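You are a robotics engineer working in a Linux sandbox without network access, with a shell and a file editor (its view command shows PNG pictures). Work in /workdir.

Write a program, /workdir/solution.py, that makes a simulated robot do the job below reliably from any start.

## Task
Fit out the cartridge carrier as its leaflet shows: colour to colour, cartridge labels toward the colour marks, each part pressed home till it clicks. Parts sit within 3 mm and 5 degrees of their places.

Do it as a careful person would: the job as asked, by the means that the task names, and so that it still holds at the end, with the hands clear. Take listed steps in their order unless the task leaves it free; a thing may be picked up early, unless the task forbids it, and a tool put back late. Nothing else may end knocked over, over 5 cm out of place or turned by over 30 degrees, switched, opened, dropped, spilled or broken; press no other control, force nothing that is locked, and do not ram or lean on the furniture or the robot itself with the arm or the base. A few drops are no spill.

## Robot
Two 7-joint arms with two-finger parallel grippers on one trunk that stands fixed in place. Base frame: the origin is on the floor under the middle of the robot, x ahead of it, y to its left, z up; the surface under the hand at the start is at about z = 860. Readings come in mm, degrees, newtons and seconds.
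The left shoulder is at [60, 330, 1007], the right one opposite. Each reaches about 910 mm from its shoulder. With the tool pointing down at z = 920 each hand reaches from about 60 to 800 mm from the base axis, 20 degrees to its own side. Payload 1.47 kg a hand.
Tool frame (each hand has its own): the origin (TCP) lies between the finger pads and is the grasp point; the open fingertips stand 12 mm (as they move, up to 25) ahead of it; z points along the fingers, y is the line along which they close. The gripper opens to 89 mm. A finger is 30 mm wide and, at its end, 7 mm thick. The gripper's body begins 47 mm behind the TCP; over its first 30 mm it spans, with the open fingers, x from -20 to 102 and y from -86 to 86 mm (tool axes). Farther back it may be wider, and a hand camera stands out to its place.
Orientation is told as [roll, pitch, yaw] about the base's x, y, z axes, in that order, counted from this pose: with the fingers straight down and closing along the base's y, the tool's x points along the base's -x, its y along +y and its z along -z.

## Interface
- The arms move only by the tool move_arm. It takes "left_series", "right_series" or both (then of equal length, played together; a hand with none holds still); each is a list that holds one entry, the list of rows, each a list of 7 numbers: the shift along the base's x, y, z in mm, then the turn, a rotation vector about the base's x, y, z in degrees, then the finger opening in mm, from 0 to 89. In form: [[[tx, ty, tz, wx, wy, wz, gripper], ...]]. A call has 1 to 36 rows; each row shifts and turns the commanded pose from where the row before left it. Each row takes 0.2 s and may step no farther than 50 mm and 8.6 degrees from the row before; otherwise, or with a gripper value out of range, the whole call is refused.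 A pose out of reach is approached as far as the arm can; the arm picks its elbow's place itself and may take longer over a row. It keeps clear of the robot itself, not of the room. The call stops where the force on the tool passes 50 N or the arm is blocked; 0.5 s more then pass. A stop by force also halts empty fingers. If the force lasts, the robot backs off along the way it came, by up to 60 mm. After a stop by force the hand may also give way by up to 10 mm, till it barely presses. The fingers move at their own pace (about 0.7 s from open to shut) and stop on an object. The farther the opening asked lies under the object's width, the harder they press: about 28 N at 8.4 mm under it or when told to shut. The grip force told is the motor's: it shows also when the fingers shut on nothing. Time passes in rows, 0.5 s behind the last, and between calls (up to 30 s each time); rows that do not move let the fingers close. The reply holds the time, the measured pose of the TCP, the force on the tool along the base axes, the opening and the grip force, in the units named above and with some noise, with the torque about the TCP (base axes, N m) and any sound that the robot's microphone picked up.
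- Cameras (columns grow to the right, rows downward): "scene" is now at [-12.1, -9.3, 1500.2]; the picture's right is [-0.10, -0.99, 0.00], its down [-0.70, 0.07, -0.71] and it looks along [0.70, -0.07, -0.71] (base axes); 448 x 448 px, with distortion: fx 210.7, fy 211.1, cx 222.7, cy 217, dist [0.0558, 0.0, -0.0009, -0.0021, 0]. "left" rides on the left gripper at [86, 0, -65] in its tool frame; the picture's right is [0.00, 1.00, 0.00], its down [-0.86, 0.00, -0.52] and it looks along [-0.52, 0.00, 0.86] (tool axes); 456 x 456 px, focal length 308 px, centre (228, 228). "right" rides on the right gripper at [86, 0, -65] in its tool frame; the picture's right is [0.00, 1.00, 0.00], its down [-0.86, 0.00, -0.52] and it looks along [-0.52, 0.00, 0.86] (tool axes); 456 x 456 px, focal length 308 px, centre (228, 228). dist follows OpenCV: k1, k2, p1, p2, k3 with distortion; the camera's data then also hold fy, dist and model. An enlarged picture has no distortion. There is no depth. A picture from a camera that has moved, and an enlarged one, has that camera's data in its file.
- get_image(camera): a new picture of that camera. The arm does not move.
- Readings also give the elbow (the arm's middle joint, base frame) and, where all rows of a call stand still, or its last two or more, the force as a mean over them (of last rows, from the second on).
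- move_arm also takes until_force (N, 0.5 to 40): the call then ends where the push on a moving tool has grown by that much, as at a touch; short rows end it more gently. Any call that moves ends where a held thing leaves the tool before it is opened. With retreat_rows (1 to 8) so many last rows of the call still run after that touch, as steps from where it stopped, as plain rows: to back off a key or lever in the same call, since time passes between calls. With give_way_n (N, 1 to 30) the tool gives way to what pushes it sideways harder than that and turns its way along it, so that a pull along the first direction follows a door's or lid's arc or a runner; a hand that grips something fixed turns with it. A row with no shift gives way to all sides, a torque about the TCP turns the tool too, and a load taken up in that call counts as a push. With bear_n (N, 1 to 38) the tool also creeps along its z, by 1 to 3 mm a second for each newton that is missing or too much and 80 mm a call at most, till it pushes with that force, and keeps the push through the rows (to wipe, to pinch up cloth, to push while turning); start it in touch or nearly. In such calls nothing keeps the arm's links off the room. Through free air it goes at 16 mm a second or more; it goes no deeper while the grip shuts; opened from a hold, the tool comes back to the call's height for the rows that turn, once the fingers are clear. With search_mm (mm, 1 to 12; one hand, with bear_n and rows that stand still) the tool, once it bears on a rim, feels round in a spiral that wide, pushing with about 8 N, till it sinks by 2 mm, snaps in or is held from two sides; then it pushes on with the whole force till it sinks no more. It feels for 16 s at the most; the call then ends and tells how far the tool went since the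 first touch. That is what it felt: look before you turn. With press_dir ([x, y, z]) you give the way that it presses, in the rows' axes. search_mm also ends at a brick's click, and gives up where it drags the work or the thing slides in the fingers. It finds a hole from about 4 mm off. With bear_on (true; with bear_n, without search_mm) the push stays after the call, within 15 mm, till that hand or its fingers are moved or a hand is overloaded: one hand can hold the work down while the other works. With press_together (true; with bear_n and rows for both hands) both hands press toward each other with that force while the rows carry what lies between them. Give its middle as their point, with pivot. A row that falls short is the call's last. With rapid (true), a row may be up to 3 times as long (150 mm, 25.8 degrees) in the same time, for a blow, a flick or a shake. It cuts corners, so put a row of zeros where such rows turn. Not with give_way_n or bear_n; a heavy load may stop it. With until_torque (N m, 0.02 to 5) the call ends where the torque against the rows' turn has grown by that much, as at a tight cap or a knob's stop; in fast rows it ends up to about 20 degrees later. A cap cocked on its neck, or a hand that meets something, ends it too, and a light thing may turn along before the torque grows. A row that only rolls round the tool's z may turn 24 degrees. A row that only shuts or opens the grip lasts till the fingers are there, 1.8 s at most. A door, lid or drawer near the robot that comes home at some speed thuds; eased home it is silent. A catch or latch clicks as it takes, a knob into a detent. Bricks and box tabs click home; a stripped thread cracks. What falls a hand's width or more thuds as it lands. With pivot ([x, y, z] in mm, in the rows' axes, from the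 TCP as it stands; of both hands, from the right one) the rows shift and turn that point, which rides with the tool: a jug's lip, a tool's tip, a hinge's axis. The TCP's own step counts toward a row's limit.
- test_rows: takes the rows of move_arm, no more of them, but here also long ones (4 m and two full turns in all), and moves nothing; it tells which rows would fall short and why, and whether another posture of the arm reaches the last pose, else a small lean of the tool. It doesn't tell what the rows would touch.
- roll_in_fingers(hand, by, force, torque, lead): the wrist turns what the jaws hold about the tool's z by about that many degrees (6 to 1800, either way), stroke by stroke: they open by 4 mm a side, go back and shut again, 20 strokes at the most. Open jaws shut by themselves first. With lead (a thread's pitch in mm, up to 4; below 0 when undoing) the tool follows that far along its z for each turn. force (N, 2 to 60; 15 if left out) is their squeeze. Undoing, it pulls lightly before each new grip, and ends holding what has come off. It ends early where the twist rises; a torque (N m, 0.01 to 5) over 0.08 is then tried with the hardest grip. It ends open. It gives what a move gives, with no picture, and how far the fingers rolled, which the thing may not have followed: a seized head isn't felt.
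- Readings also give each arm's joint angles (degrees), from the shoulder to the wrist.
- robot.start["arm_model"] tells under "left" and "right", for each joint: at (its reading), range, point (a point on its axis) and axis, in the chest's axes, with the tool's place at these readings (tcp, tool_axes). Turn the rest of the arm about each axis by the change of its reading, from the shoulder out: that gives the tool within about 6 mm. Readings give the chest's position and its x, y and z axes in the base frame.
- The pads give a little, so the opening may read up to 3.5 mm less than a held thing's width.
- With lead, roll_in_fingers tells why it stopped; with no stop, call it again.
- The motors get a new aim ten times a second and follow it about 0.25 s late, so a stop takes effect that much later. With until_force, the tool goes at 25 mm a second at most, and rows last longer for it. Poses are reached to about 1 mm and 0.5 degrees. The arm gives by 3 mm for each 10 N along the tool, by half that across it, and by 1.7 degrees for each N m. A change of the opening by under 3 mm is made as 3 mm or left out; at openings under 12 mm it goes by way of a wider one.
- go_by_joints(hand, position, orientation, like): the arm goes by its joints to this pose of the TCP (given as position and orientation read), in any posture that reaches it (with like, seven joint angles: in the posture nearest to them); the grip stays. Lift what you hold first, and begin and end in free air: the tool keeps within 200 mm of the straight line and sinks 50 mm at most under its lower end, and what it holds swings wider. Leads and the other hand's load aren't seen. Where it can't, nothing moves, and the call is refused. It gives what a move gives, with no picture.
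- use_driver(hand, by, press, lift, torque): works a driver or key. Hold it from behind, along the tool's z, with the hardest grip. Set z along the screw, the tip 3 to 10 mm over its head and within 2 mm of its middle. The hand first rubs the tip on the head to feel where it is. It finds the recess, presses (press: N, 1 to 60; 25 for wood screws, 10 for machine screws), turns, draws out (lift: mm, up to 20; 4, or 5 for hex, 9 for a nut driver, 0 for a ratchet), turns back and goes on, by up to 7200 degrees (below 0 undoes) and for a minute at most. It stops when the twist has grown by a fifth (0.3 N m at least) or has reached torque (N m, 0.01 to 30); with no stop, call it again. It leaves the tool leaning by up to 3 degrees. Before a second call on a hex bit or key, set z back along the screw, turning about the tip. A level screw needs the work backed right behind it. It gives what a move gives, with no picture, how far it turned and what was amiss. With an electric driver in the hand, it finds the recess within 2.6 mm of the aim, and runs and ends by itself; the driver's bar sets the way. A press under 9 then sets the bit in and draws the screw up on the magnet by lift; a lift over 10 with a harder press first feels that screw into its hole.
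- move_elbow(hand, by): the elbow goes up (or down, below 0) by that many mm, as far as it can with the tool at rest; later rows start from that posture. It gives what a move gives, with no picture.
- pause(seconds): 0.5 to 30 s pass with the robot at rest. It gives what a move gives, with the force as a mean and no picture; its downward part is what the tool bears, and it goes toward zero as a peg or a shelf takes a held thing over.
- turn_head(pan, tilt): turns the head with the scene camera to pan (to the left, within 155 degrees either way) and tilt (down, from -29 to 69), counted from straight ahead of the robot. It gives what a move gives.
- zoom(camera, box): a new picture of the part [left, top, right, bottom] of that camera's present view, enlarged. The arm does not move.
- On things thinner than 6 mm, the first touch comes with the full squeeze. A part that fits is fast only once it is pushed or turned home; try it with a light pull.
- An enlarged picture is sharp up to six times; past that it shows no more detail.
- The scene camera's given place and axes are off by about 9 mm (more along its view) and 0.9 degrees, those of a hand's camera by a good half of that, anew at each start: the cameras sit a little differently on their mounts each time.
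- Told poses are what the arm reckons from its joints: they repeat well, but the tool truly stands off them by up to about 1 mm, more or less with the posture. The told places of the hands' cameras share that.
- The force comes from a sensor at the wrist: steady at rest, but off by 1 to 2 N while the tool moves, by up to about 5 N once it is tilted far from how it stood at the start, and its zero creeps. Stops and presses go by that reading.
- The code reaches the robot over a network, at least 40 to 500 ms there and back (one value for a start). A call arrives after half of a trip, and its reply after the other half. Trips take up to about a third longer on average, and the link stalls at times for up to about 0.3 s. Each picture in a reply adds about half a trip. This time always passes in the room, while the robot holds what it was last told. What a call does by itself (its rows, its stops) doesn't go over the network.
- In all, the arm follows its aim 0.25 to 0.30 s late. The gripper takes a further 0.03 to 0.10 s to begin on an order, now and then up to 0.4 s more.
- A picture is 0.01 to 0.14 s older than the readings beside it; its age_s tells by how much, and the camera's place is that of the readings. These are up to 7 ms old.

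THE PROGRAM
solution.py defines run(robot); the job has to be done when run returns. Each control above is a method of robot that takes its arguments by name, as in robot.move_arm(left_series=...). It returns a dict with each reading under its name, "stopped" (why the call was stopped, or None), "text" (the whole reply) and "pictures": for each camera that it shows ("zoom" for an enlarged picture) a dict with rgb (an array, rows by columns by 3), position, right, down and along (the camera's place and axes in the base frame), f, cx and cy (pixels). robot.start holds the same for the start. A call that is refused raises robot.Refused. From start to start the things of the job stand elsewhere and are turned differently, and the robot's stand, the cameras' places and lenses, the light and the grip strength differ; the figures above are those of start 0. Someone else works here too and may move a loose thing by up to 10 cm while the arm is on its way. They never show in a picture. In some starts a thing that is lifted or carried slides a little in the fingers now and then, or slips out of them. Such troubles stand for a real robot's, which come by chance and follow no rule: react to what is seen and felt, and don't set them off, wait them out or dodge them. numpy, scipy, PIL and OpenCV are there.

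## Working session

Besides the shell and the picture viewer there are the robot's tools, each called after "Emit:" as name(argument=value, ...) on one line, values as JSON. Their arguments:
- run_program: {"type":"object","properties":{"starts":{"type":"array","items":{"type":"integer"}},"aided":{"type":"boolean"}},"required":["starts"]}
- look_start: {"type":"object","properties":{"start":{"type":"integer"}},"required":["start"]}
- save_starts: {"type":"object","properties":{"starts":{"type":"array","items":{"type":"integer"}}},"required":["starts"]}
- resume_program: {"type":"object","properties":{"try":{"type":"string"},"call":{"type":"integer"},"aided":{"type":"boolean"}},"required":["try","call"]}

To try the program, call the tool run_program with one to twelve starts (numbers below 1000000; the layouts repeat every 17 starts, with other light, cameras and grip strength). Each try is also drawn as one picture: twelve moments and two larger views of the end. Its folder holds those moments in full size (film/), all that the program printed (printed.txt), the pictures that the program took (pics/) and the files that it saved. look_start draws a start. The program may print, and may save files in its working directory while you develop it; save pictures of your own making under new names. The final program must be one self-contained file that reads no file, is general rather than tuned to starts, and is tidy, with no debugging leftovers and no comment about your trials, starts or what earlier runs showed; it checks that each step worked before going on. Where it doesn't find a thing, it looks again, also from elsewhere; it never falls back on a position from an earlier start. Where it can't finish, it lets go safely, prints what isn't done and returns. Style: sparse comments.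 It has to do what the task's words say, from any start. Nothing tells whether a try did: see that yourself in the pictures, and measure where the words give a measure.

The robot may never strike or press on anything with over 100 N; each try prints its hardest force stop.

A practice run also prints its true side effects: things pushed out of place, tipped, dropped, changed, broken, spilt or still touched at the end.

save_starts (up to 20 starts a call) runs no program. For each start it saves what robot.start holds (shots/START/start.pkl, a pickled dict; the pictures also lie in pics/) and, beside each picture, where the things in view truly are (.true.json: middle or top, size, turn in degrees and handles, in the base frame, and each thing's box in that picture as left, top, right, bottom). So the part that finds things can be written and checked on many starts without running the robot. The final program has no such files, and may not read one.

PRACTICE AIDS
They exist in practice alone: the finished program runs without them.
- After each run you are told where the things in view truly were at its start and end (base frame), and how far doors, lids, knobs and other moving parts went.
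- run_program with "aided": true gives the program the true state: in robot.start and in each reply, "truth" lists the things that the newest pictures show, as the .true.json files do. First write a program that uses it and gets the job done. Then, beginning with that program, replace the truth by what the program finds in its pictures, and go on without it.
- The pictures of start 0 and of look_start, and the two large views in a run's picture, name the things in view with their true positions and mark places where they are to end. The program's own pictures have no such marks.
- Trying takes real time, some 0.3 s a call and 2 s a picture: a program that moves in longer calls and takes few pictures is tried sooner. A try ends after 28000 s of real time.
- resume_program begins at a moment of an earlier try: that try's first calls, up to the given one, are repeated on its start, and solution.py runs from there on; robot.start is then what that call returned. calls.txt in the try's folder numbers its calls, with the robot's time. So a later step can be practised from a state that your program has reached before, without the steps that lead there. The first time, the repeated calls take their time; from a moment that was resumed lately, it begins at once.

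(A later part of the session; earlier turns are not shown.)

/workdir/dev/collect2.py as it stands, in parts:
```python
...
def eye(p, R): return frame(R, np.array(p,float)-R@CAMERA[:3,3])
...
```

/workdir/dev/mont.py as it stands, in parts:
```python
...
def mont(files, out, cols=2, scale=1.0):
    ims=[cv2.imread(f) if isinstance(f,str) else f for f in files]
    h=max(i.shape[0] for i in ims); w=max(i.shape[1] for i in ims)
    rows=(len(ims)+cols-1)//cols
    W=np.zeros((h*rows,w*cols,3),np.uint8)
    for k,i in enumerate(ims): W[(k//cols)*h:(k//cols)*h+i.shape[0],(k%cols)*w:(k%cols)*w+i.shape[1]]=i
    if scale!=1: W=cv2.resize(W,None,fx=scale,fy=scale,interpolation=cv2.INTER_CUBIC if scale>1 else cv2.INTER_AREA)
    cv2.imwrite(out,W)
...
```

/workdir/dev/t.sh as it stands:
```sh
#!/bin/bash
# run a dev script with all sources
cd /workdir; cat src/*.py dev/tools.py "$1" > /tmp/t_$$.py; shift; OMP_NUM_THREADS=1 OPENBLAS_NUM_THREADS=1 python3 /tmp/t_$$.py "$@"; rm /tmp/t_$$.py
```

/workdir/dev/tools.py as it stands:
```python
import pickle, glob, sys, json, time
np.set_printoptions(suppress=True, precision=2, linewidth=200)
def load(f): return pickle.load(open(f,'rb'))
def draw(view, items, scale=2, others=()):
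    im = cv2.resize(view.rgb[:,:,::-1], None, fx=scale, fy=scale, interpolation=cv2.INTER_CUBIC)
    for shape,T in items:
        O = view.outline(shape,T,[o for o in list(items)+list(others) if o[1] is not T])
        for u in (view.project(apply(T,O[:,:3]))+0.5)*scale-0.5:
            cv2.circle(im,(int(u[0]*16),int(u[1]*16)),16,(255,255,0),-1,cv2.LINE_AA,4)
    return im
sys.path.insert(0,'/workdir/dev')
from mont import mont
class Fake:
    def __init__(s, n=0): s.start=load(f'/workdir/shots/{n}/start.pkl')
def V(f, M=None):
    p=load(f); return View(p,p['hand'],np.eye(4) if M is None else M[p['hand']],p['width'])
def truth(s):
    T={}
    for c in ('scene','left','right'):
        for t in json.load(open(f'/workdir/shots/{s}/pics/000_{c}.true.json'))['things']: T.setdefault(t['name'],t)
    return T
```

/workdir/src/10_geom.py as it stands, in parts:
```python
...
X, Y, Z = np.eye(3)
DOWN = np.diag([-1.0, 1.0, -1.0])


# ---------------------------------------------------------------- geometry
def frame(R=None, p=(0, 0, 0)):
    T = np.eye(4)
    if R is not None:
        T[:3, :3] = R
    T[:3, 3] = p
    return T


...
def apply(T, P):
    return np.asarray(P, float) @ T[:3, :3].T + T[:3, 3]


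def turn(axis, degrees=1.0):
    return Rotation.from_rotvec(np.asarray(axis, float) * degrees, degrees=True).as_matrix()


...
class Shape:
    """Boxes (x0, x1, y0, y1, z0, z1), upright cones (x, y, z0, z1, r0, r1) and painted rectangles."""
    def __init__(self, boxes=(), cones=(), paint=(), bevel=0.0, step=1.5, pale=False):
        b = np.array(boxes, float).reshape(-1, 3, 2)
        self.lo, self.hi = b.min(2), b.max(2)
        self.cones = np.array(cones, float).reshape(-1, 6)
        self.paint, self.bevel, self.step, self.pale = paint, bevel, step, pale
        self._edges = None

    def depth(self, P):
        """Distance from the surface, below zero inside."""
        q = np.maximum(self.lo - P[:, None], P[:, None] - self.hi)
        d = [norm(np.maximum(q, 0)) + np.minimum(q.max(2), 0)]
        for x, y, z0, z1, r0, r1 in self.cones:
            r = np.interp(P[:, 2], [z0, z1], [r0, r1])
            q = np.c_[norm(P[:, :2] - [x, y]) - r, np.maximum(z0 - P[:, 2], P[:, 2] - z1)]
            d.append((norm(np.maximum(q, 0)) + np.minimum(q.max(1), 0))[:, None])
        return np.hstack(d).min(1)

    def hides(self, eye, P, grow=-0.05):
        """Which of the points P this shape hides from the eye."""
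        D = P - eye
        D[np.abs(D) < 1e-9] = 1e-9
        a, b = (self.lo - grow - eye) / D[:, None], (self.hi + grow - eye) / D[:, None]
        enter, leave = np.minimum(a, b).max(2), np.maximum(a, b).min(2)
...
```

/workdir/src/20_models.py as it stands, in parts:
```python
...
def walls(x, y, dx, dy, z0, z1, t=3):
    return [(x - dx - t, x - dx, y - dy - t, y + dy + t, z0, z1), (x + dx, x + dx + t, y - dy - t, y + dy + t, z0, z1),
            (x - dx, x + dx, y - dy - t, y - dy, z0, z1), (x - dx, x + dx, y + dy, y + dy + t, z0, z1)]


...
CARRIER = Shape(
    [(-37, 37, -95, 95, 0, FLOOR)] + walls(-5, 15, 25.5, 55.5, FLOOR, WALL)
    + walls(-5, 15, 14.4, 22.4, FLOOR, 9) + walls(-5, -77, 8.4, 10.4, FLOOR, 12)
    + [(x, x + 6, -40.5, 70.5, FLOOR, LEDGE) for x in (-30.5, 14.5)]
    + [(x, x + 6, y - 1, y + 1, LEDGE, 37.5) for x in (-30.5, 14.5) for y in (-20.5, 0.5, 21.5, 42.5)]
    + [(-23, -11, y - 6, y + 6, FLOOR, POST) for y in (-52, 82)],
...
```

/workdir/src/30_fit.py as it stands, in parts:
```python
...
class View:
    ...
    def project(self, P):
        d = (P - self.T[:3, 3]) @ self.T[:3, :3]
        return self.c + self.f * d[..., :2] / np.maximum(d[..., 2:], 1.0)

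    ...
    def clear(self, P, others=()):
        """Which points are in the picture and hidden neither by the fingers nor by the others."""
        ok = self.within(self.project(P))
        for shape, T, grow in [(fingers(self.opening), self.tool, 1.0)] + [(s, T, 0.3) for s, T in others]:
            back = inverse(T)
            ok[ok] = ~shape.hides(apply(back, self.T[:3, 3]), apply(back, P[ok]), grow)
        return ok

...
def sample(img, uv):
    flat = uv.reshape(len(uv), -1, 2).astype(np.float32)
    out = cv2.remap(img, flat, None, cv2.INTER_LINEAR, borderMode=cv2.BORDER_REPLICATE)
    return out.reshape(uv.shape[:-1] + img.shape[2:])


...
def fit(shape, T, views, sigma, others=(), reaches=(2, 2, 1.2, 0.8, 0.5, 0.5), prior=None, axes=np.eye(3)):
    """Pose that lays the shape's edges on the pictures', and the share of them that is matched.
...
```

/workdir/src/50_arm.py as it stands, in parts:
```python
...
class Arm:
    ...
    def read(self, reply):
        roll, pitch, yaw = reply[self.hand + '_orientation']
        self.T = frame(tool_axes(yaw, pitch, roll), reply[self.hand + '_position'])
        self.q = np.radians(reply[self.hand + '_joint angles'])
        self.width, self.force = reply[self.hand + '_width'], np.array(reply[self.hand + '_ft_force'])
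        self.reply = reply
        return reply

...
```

View /workdir/m.png

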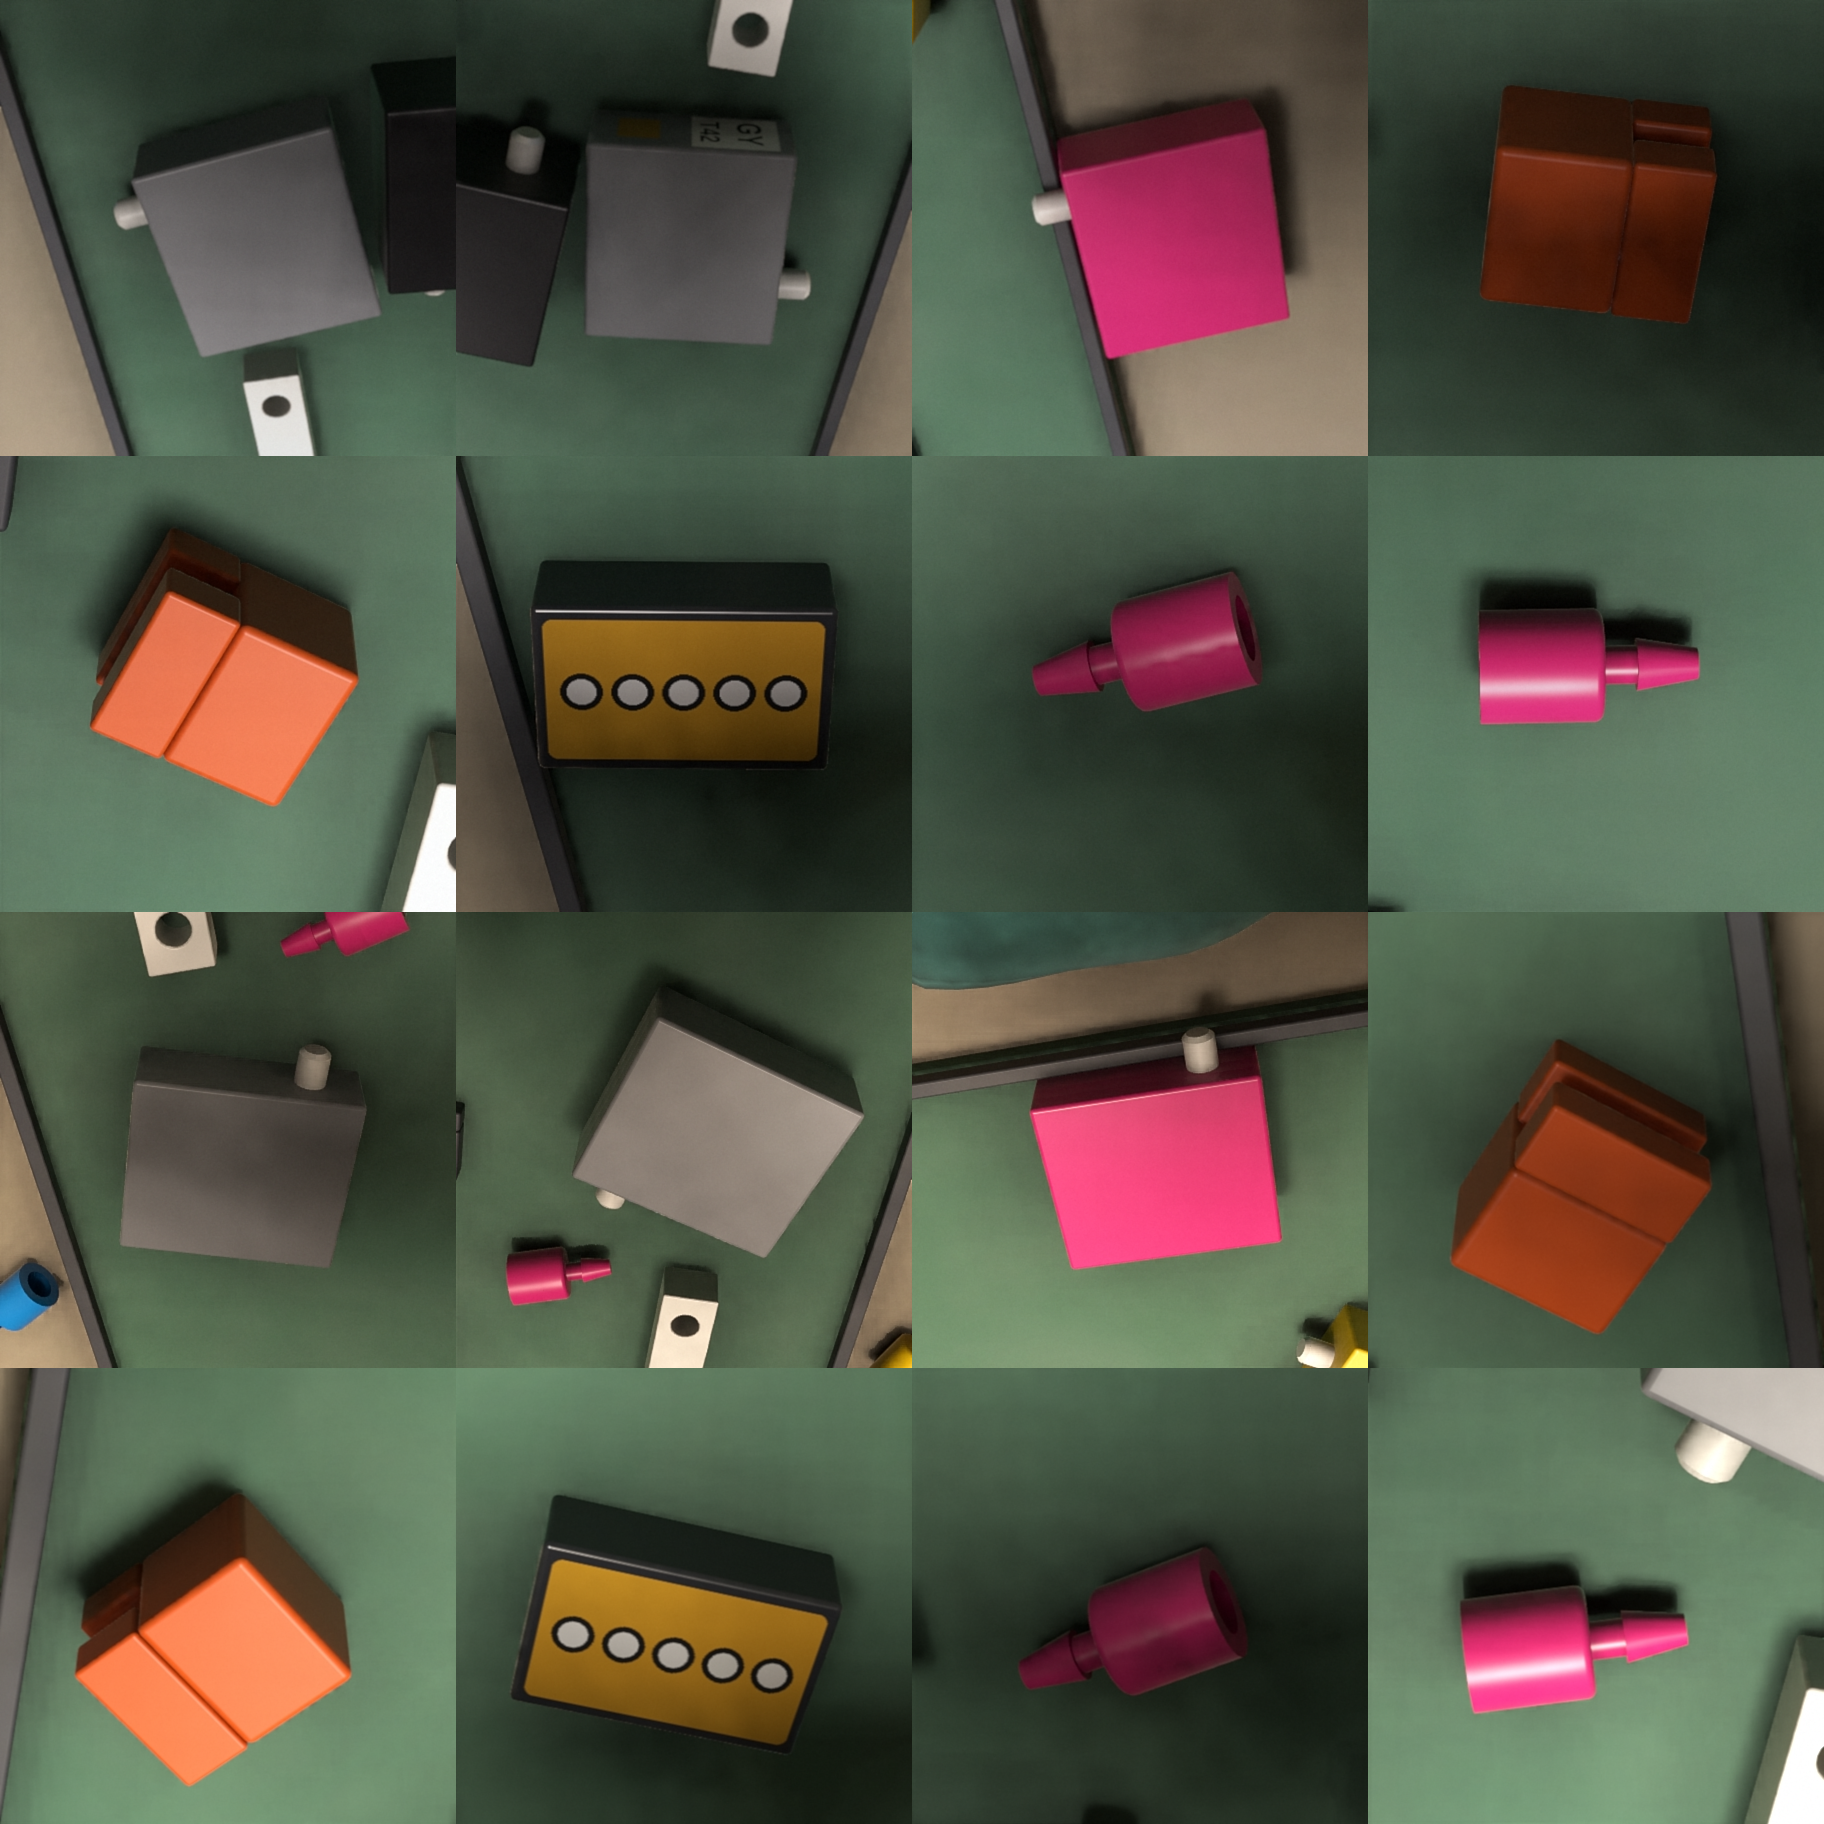

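```bash
cd /workdir && cat >> src/20_models.py <<'E'

# Parts have the carrier's axes when seated, and their origin in the middle of their underside.
NIPPLE = 13.0
CARTRIDGE = {t: Shape([(-25, 25, -t / 2, t / 2, 0, 44)], [(NIPPLE, 0, 44, 51, 3.5, 3.5), (NIPPLE, 0, 51, 52, 3.5, 2.7)],
                      bevel=0.4) for t in (18, 26)}
CONNECTOR = Shape(cones=[(0, 0, *c) for c in ((0, 13, 6.5, 6.5), (13, 14, 6.5, 5.7), (14, 18, 2.1, 2.1),
                                              (18, 25, 2.9, 1.8))], step=0.8)
SENSOR = Shape([(-8, 8, -10, 10, 0, 16), (-8, -2, -10, 10, 16, 24), (2, 8, -10, 10, 16, 24)], bevel=0.4, step=1.0)
HEAD = Shape([(-14, 14, -22, 22, 0, 16)], bevel=0.4,
             paint=[([(x, y, 16) for x, y in ((-12.5, -20.5), (12.5, -20.5), (12.5, 20.5), (-12.5, 20.5))], Z)])
BAR = Shape([(-7, 7, -76, 76, 0, 12)], bevel=0.4, step=2.5, pale=True)
E
cat > /tmp/a.py <<'E'
cal=load('dev/cal008.pkl')
ims=[]
def best(shape,cands,views):
    r=[fit(shape,T,views,[5,5,5,5,5,5],reaches=(3,3,2,2,1.2,.8,.5,.5,.4,.4)) for T in cands]
    return max(r,key=lambda t:t[1])
for s in (4,13):
    M,Tc=cal[s]; tr=truth(s)
    for n,shape,c,lay in (('grey cartridge',CARTRIDGE[18],26,[turn(X,90),turn(X,-90)]),('pink cartridge',CARTRIDGE[18],26,[turn(X,90),turn(X,-90)]),('strip sensor',SENSOR,12,[turn(Y,90)]),('print head',HEAD,8,[np.eye(3)]),('pink tube connector',CONNECTOR,12.5,[turn(X,90)]),('clamp bar',BAR,6,[np.eye(3)])):
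        views=[V(f,M) for f in sorted(glob.glob(f'runs/007_start{s}/{n.replace(" ","_")}?.pkl'))]
        t=tr[n]
        cands=[]
        for L in lay:
            for k in range(4):
                R=turn(Z,t['yaw']+90*k)@L; cands.append(frame(R,np.array(t['centre'])-R@Z*c))
        T,m=best(shape,cands,views)
        print(s,n,'%.2f'%m,apply(T,Z*c)-t['centre'],T[:3,2],t['yaw'])
        if s==4 or 'con' in n or 'sens' in n:
          for v in views: ims.append(draw(v,[(shape,T)],1))
mont(ims[:16],'m.png',4)
E
dev/t.sh /tmp/a.py
```

```text
4 grey cartridge 0.07 [ 0.83 -0.25  1.26] [ 0.4  -0.92  0.02] 23.0
4 pink cartridge 0.47 [ 1.62 -0.37 -0.24] [-0.99 -0.    0.13] 0.0
4 strip sensor 0.54 [ 0.49 -0.22 -0.02] [ 0.96 -0.29  0.  ] 72.0
4 print head 0.42 [ 0.64 -0.52 -1.09] [-0.01  0.01  1.  ] 169.0
4 pink tube connector 0.57 [ 0.88 -0.31 -0.17] [-0.99 -0.15 -0.07] -171.0
4 clamp bar 0.49 [ 0.33 -0.1  -0.06] [0.05 0.   1.  ] -90.0
13 grey cartridge 0.07 [0.02 0.17 1.37] [-1.   -0.02 -0.03] -89.0
13 pink cartridge 0.07 [ 0.66  0.12 -0.12] [0.94 0.33 0.03] -72.0
13 strip sensor 0.50 [-0.09 -0.32  0.13] [0.65 0.76 0.  ] 140.0
13 print head 0.35 [0.04 0.09 0.04] [-0.02 -0.04  1.  ] -23.0
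13 pink tube connector 0.56 [0.16 0.15 0.52] [-0.96 -0.28 -0.07] -164.0
13 clamp bar 0.59 [-0.21 -0.18  0.35] [ 0.05 -0.    1.  ] -90.0
```

View /workdir/m.png

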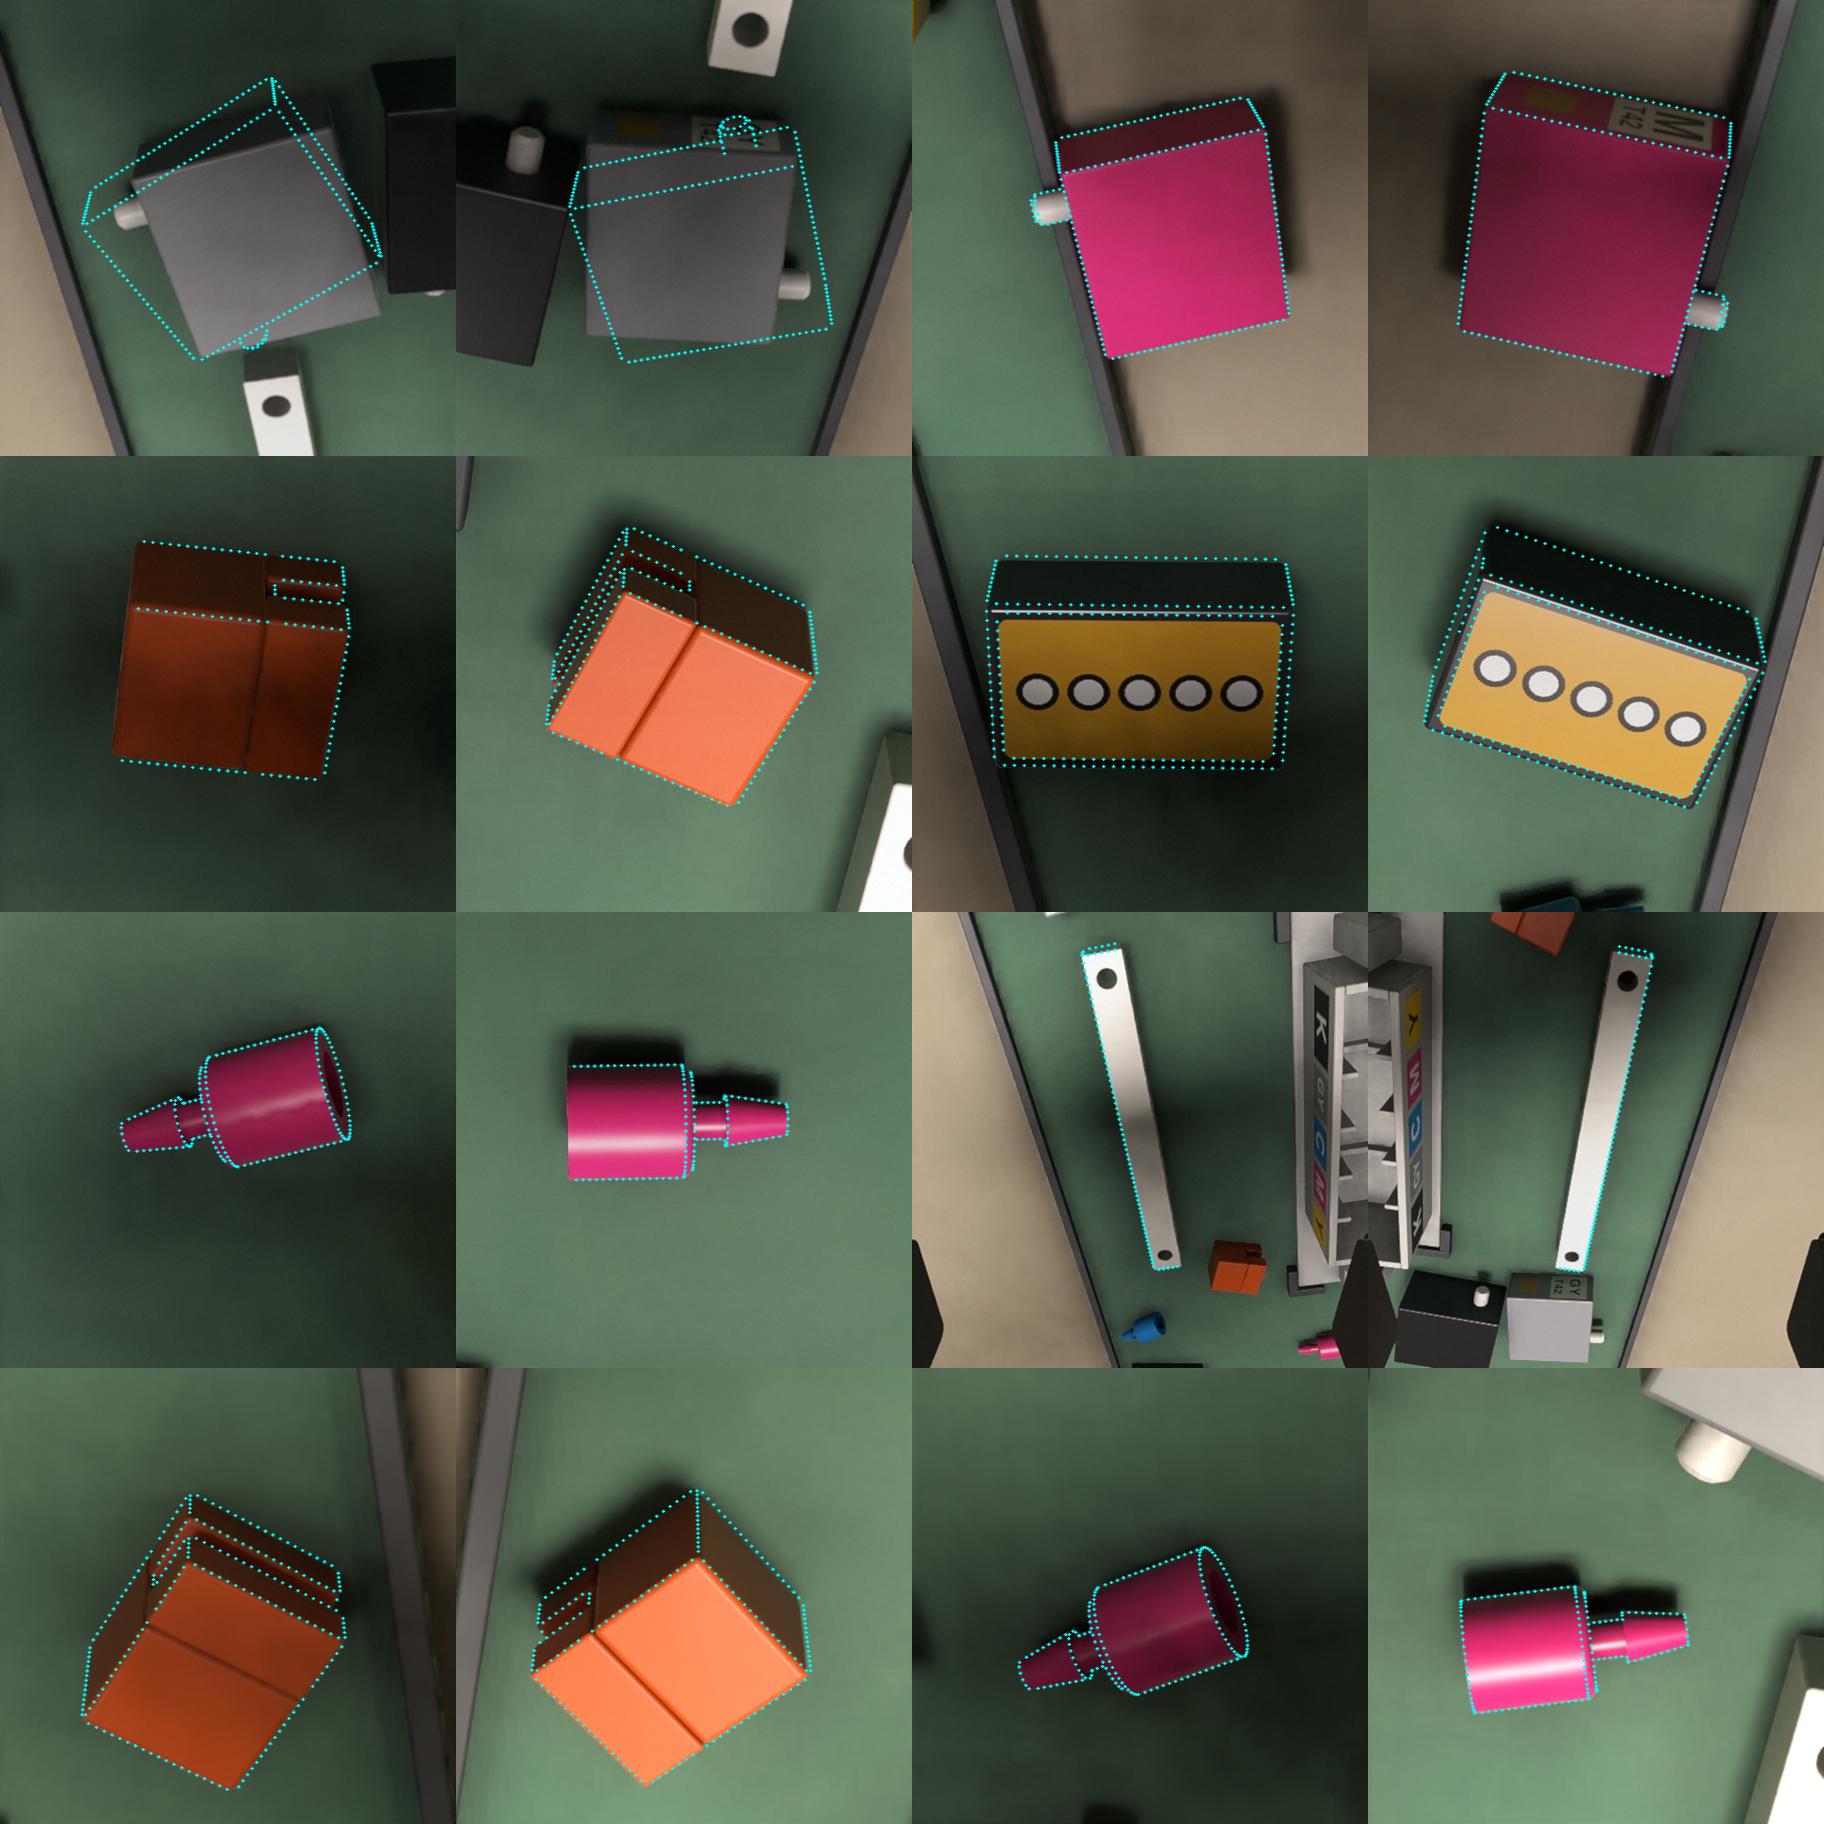

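```bash
cd /workdir && cat > /tmp/a.py <<'E'
ims=[]
for s in (0,5,8):
    for n in ('l0','r0','r1','r3'):
        ims.append(load(f'runs/007_start{s}/{n}.pkl')['rgb'][:,:,::-1])
mont(ims,'m.png',4)
print(ims[0].shape)
E
dev/t.sh /tmp/a.py
```

```text
(456, 456, 3)
```

View /workdir/m.png

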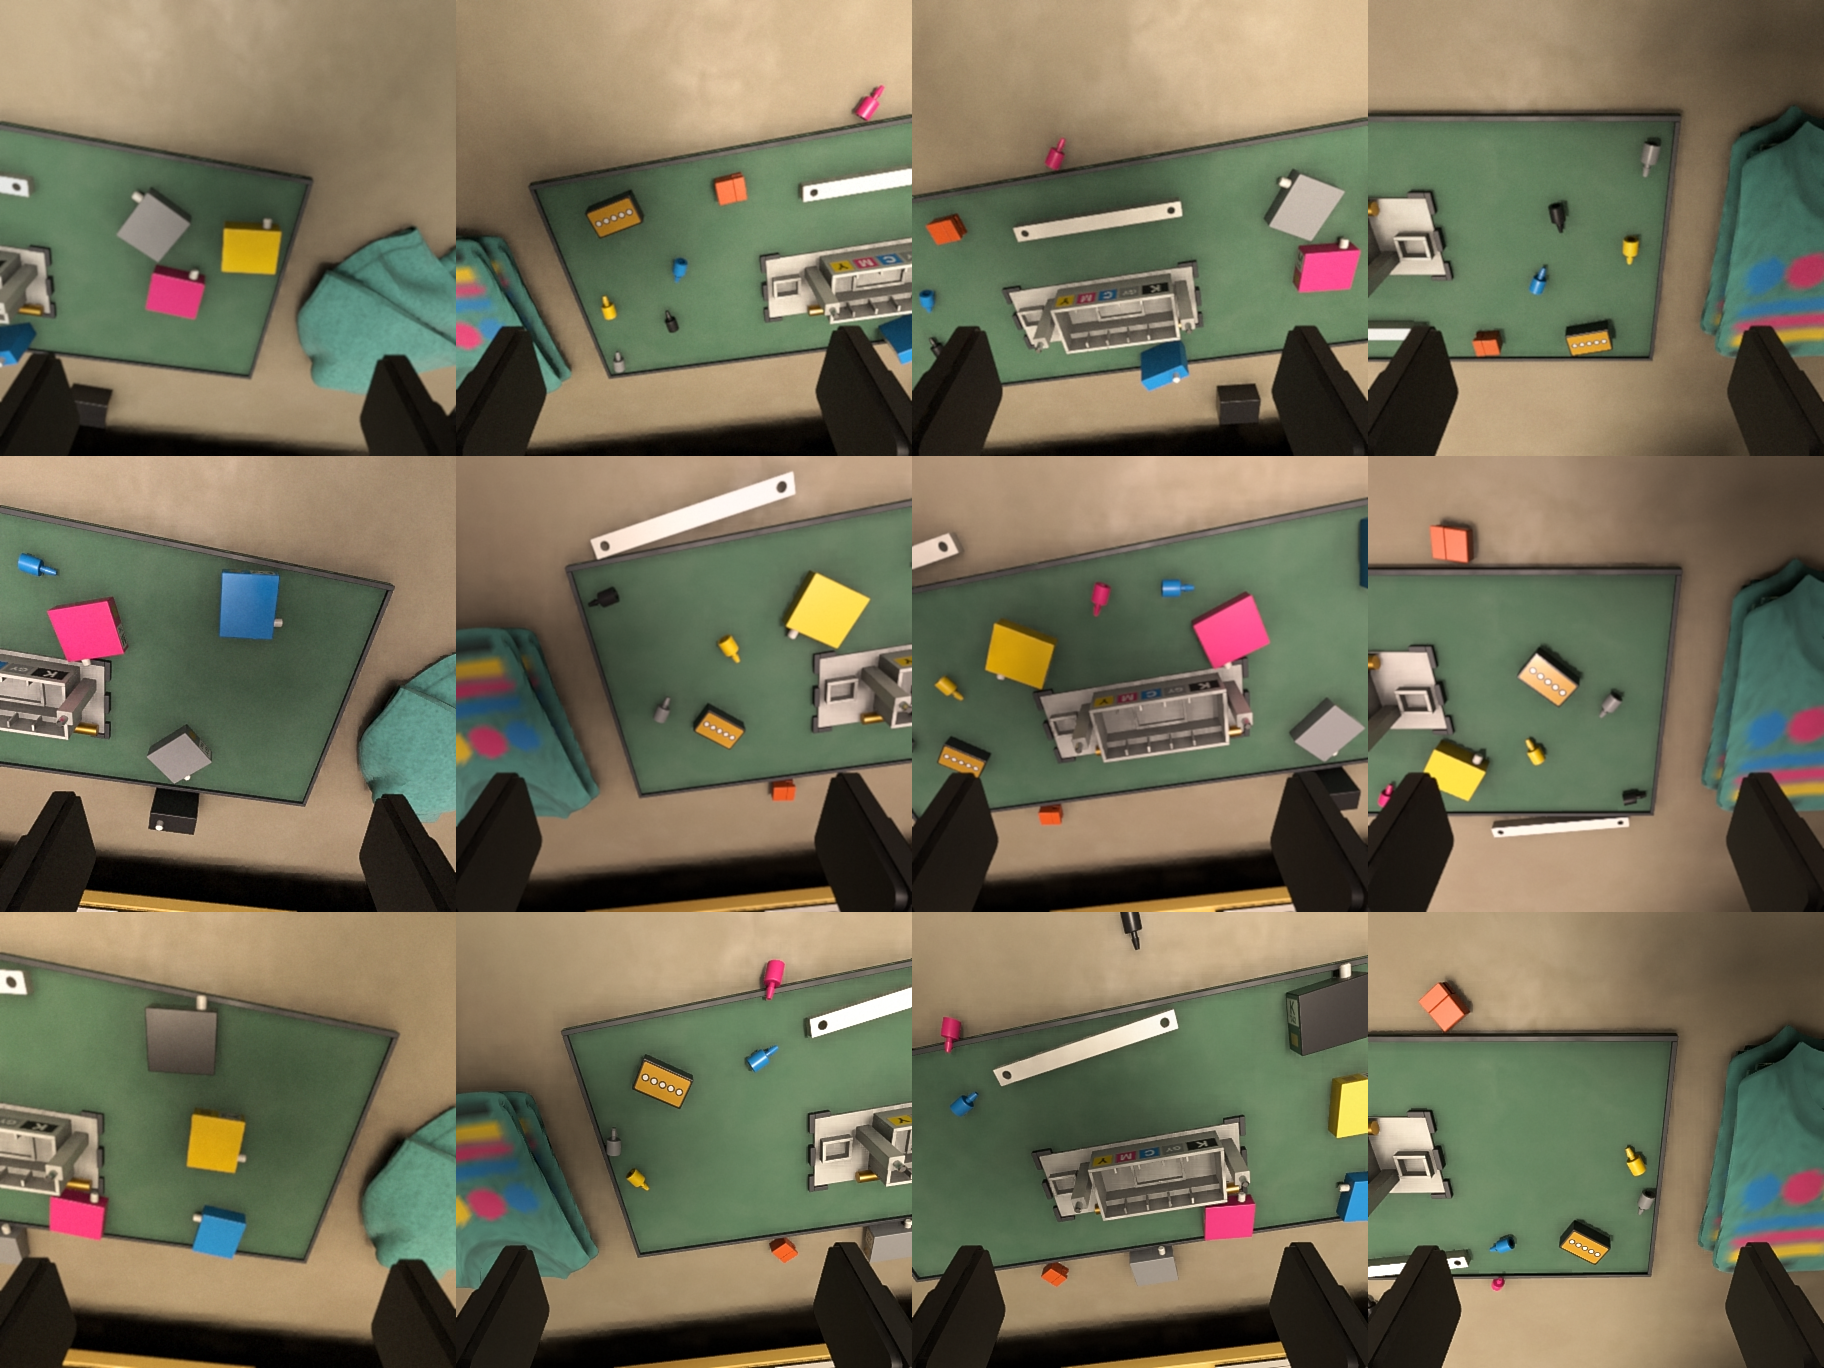

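```bash
cd /workdir && cat > /tmp/a.py <<'E'
cal=load('dev/cal007.pkl')
def hsv(c): return cv2.cvtColor(np.float32(c).reshape(1,-1,3),cv2.COLOR_RGB2HSV)[0]
for s in (0,2,4,5,8,13):
    M,Tc=cal[s]; tr=truth(s)
    for h in 'lr':
        views=[V(f'runs/007_start{s}/{h}{k}.pkl',M) for k in '0123']
        P=apply(Tc,[[x,y,3] for x in (-34,-28,15) for y in (-90,-80,-70,-60,80,88)])
        c=np.vstack([sample(v.img,v.project(P)[:,None])[:,0][v.clear(P,[(CARRIER,Tc)])] for v in views])
        c=c[c.max(1)<250]
        w=np.median(c/c[:,1:2],0)
        print(s,h,'white',w, np.median(c,0))
        for v in views[:2]+views[2:3]:
            o=[]
            for xs in ((-140,-100,-60,50,80),(-170,-200,120,140)):
                P=apply(Tc,[[x,y,0] for x in xs for y in range(-280,300,10)])
                c=sample(v.img,v.project(P)[:,None])[:,0][v.clear(P,[(CARRIER,Tc)])]/w
                o.append(np.r_[np.median(np.log((c+8)/(c[:,1:2]+8)),0)[[0,2]],np.median(c[:,1])])
            if v is views[1]: print('    mat',o[0],'table',o[1])
        if s in (0,8) or 1:
          o=''
          for n,t in tr.items():
            if n.split()[0] not in ('grey','black','clamp','yellow','print') : continue
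            if s not in (0,8) and n.split()[0] not in ('grey','black'): continue
            p=np.array(t['centre'],float); p[2]=t['foot_top_z'][1]-(3 if 'conn' in n else 0)
            if n=='print head': p[:2]+=8*np.array([-np.sin(np.radians(t['yaw'])),np.cos(np.radians(t['yaw']))])
            r=[]
            for v in views:
                if not v.clear(p[None],[(CARRIER,Tc)])[0]: continue
                c=sample(v.img,v.project(p[None])[:,None])[0,0]/w
                a=np.linspace(0,6.28,30); Q=p*[1,1,0]+np.c_[np.cos(a)*40,np.sin(a)*40,a*0+866] 
                if 'conn' in n: Q=p*[1,1,0]+np.c_[np.cos(a)*18,np.sin(a)*18,a*0+866] 
                g=np.median(sample(v.img,v.project(Q)[:,None])[:,0,1])
                r.append('%.2f'%(c[1]/g) if n.split()[0] in ('grey','black','clamp') else '%d/%.1f'%tuple(hsv(c)[0][:2]))
            o+=' | '+n[:2]+n.split()[-1][:3]+('' if t['foot_top_z'][0]>861 else '(T)')+' '+' '.join(r)
          print('   ',o)
E
dev/t.sh /tmp/a.py
```

```text
0 l white [nan nan nan] [nan nan nan]
    mat [nan nan nan] table [nan nan nan]
numpy/_core/fromnumeric.py:3860: RuntimeWarning: Mean of empty slice.
  return _methods._mean(a, axis=axis, dtype=dtype,
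numpy/_core/_methods.py:136: RuntimeWarning: invalid value encountered in divide
  ret = um.true_divide(
Traceback (most recent call last):
  File "/tmp/t_1788.py", line 517, in <module>
    r.append('%.2f'%(c[1]/g) if n.split()[0] in ('grey','black','clamp') else '%d/%.1f'%tuple(hsv(c)[0][:2]))
                                                                              ~~~~~~~~~^~~~~~~~~~~~~~~~~~~~~
ValueError: cannot convert float NaN to integer
```

```bash
cd /workdir && sed -i 's/\[\[x,y,3\] for/[[x,y,3.5] for/' /tmp/a.py && dev/t.sh /tmp/a.py
```

```text
0 l white [1.06 1.   0.91] [199.99 190.1  173.12]
    mat [ -0.27  -0.16 125.89] table [  0.07  -0.13 156.91]
     | prhea  | blcar(T) 0.32 | grcar 1.34 1.36 1.37 | yecar 49/0.9 56/0.6 | blcon  | grcon  | yecon  | clbar 2.04 1.93
0 r white [1.07 1.   0.9 ] [207.13 192.55 172.76]
    mat [ -0.26  -0.17 130.97] table [  0.07  -0.13 160.06]
     | prhea 38/0.8 42/0.7 | blcar(T) 0.30 | grcar 1.37 | yecar  | blcon 0.24 0.36 0.44 | grcon 0.90 1.25 | yecon 48/0.9 51/0.7 | clbar 1.79 2.17 1.82
2 l white [0.99 1.   0.96] [172.2  174.48 167.19]
    mat [ -0.27  -0.16 110.47] table [  0.07  -0.13 153.  ]
     | blcar 0.49 1.67 | grcar 1.56 1.31 | blcon 0.35 | grcon 
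2 r white [1.06 1.   0.93] [205.83 193.77 179.75]
    mat [ -0.26  -0.17 115.95] table [  0.07  -0.13 157.56]
     | blcar 0.48 | grcar 1.33 | blcon 0.33 0.49 0.33 0.80 | grcon 1.33 1.29 1.54
4 l white [1.04 1.   0.97] [171.57 165.65 160.14]
    mat [ -0.27  -0.16 110.08] table [  0.07  -0.12 146.48]
     | blcar 0.53 0.45 0.55 0.52 | grcar 1.57 1.53 1.79 1.50 | blcon  | grcon(T) 1.00
4 r white [1.04 1.   0.96] [208.67 200.62 192.55]
    mat [ -0.27  -0.16 105.12] table [  0.07  -0.13 137.19]
     | blcar 0.44 0.52 | grcar 1.45 2.64 | blcon 0.34 0.31 | grcon(T) 0.97 1.10
5 l white [1.1  1.   0.92] [173.91 158.86 147.49]
    mat [ -0.27  -0.16 103.29] table [  0.07  -0.13 138.24]
     | blcar(T) 1.23 1.24 | grcar 1.48 1.83 | blcon  | grcon 
5 r white [1.11 1.   0.93] [202.27 183.12 170.18]
    mat [ -0.26  -0.16 108.73] table [  0.07  -0.13 146.79]
     | blcar(T)  | grcar 1.38 | blcon 0.31 0.99 | grcon 1.31 1.21
8 l white [1.11 1.   0.85] [187.   169.7  144.63]
    mat [ -0.27  -0.17 103.07] table [  0.07  -0.13 146.28]
     | prhea  | blcar 1.03 0.44 | grcar(T) 1.10 1.17 | yecar 48/0.9 66/0.5 | blcon(T) 0.43 0.33 | grcon  | yecon  | clbar 2.38 1.88
8 r white [1.08 1.   0.89] [228.13 213.23 190.24]
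    mat [ -0.27  -0.17 103.59] table [  0.07  -0.14 147.94]
     | prhea 40/0.7 40/0.8 42/0.8 | blcar 0.59 | grcar(T) 1.24 1.10 1.11 | yecar  | blcon(T) 0.58 0.39 | grcon 1.35 1.43 | yecon 49/0.8 52/0.6 | clbar 2.27 1.64 1.91
13 l white [1.09 1.   0.9 ] [207.26 189.66 170.14]
    mat [ -0.27  -0.16 123.94] table [  0.07  -0.13 166.96]
     | blcar 0.46 0.51 1.03 | grcar 1.35 1.31 | blcon(T)  | grcon 1.28 1.21
13 r white [1.03 1.   0.93] [227.83 223.13 206.49]
    mat [ -0.26  -0.17 124.98] table [  0.07  -0.13 165.56]
     | blcar 0.49 1.66 | grcar 1.49 1.37 1.27 1.38 | blcon(T) 0.61 0.91 | grcon 1.25 1.27 1.29 1.48
```

```bash
cd /workdir && python3 - <<'E'
import re
s=open('src/10_geom.py').read()
s=s.replace('''        self._edges = None

    def depth(self, P):''','''        self._edges = None
        ring = np.array([[np.cos(t), np.sin(t), 0] for t in np.arange(12) * np.pi / 6])
        self.hulls = [np.where(CORNERS, hi, lo) for lo, hi in zip(self.lo, self.hi)]
        self.hulls += [np.r_[[x, y, z0] + r0 * ring, [x, y, z1] + r1 * ring] for x, y, z0, z1, r0, r1 in self.cones]
        self.corners = np.vstack(self.hulls)

    def skin(self, step):
        """Points all over the surface."""
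        P = self.hulls[len(self.lo):]
        for lo, hi in zip(self.lo, self.hi):
            axes = [np.linspace(a, b, int((b - a) / step) + 2) for a, b in zip(lo, hi)]
            grid = np.stack(np.meshgrid(*axes), -1).reshape(-1, 3)
            P.append(grid[((grid == lo) | (grid == hi)).any(1)])
        P = np.vstack(P)
        return P[self.depth(P) > -0.1]

    def depth(self, P):''')
s=s.replace('''DOWN = np.diag([-1.0, 1.0, -1.0])
''','''DOWN = np.diag([-1.0, 1.0, -1.0])
CORNERS = np.array(list(np.ndindex(2, 2, 2)), bool)
''')
open('src/10_geom.py','w').write(s)
E
cat > /tmp/a.py <<'E'
# measure head paint, rim, nest, rod from ortho pictures
cal=load('dev/cal008.pkl')
M,Tc=cal[4]
def ortho(v,T,xs,ys,z):
    P=apply(T,np.stack(np.broadcast_arrays(xs[:,None],ys[None,:],z),-1))
    return sample(v.rgb,v.project(P))[:,:,::-1].copy()
ims=[]
fs=sorted(glob.glob('runs/008_start4/rc*.pkl'))
for f in fs[:6]:
    v=V(f,M); ims.append(cv2.resize(draw(v,[],1),(600,600)))
mont(ims,'m.png',3)
E
dev/t.sh /tmp/a.py
```

```text
(no output)
```

View /workdir/m.png

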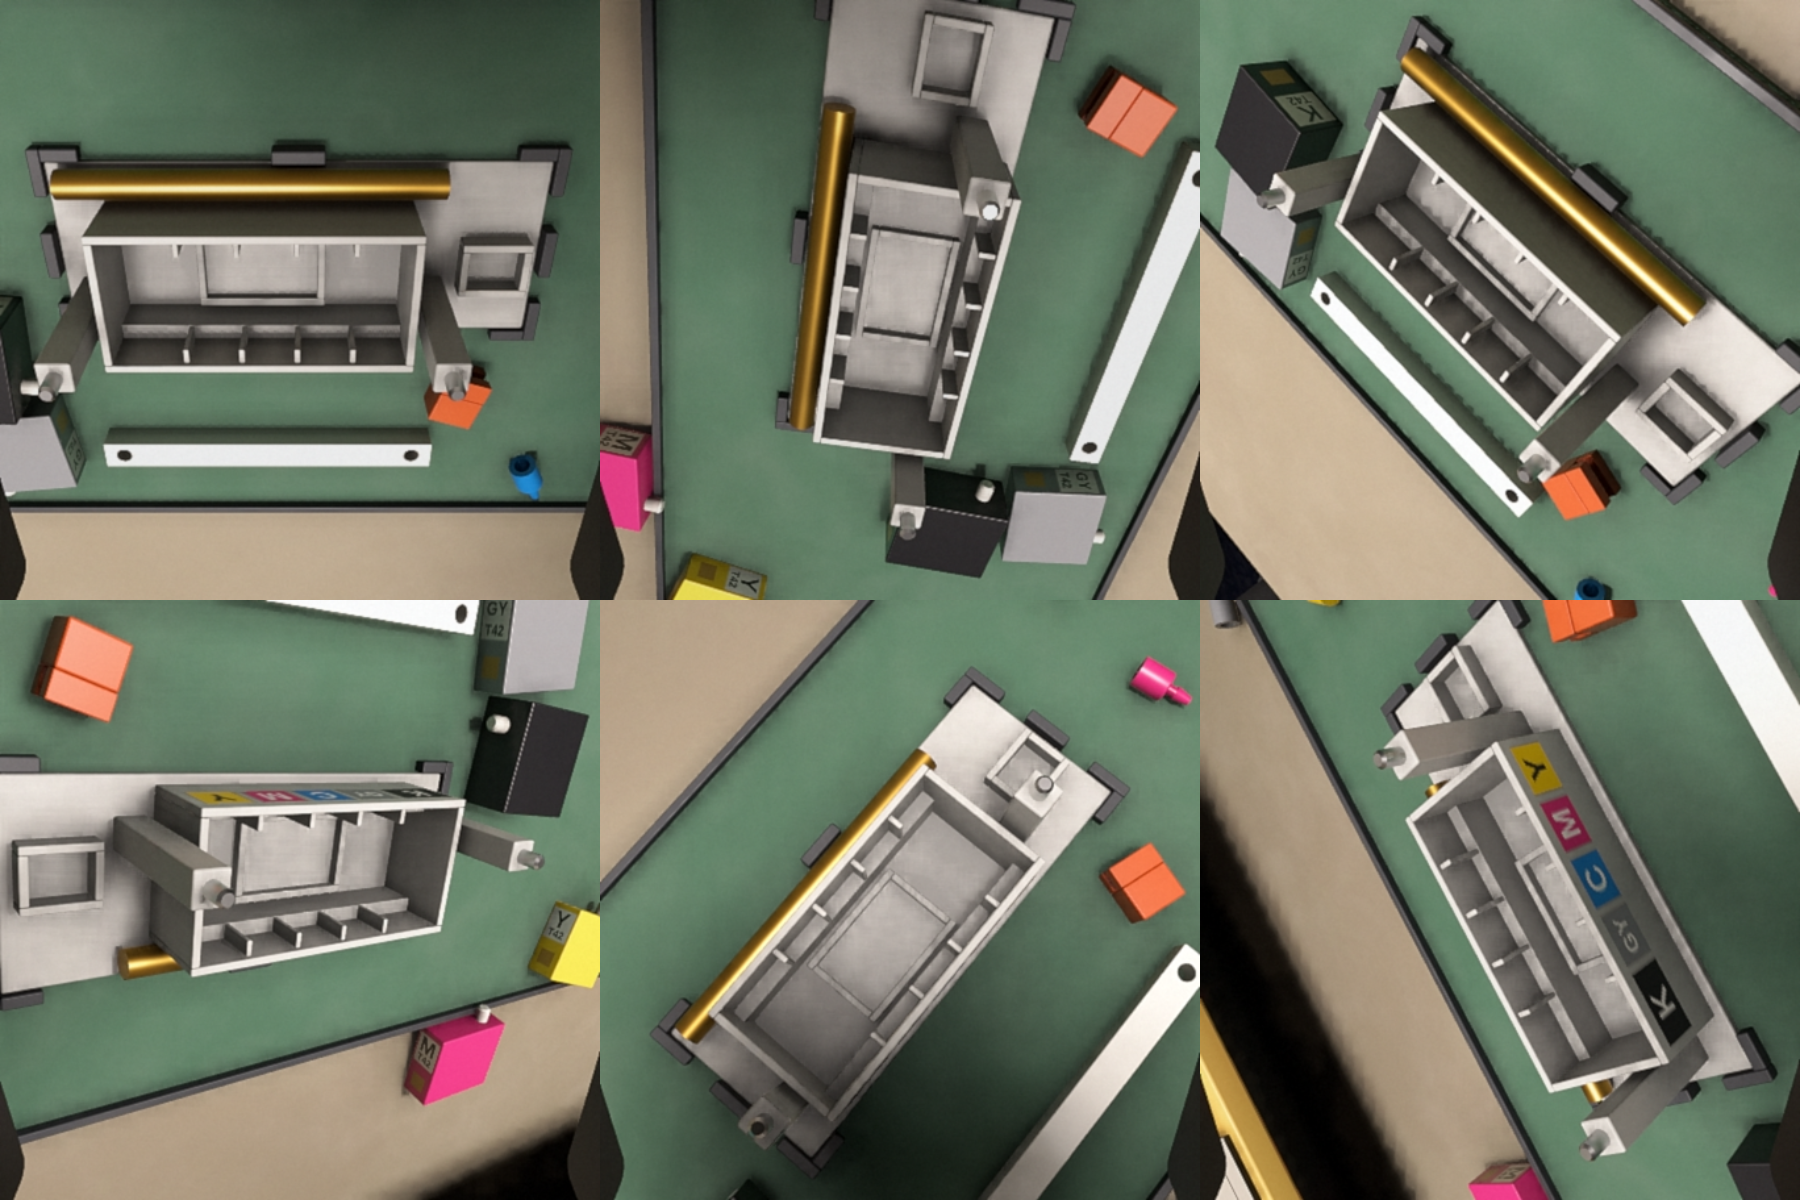

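```bash
cd /workdir && cat > /tmp/a.py <<'E'
cal=load('dev/cal008.pkl')
M,Tc=cal[4]
NEST = Shape([(a*38,a*43,b*81,b*101,0,9) for a in (-1,1) for b in (-1,1)]+[(x,x+20,b*96,b*101,0,9) for x in (-43,-10,23) for b in (-1,1)]+[(38,43,-10,10,0,9),(26,36,-58,92,3,15)])
RIM = Shape(walls(-25,15,121,306,-6,4,4))
SH = Shape([(210,330,-500,500,69,84)])
ims=[]
fs=sorted(glob.glob('runs/008_start4/rc*.pkl'))
for f in [fs[0],fs[1],fs[5]]:
    v=V(f,M); ims.append(draw(v,[(NEST,Tc),(RIM,Tc),(SH,Tc)],1.4,[(CARRIER,Tc)]))
for f in ['runs/007_start4/r0.pkl','runs/007_start4/l0.pkl','runs/007_start4/pink_cartridge0.pkl']:
    v=V(f,M); ims.append(draw(v,[(NEST,Tc),(RIM,Tc),(SH,Tc)],1.4,[(CARRIER,Tc)]))
mont(ims,'m.png',3)
E
dev/t.sh /tmp/a.py
```

```text
(no output)
```

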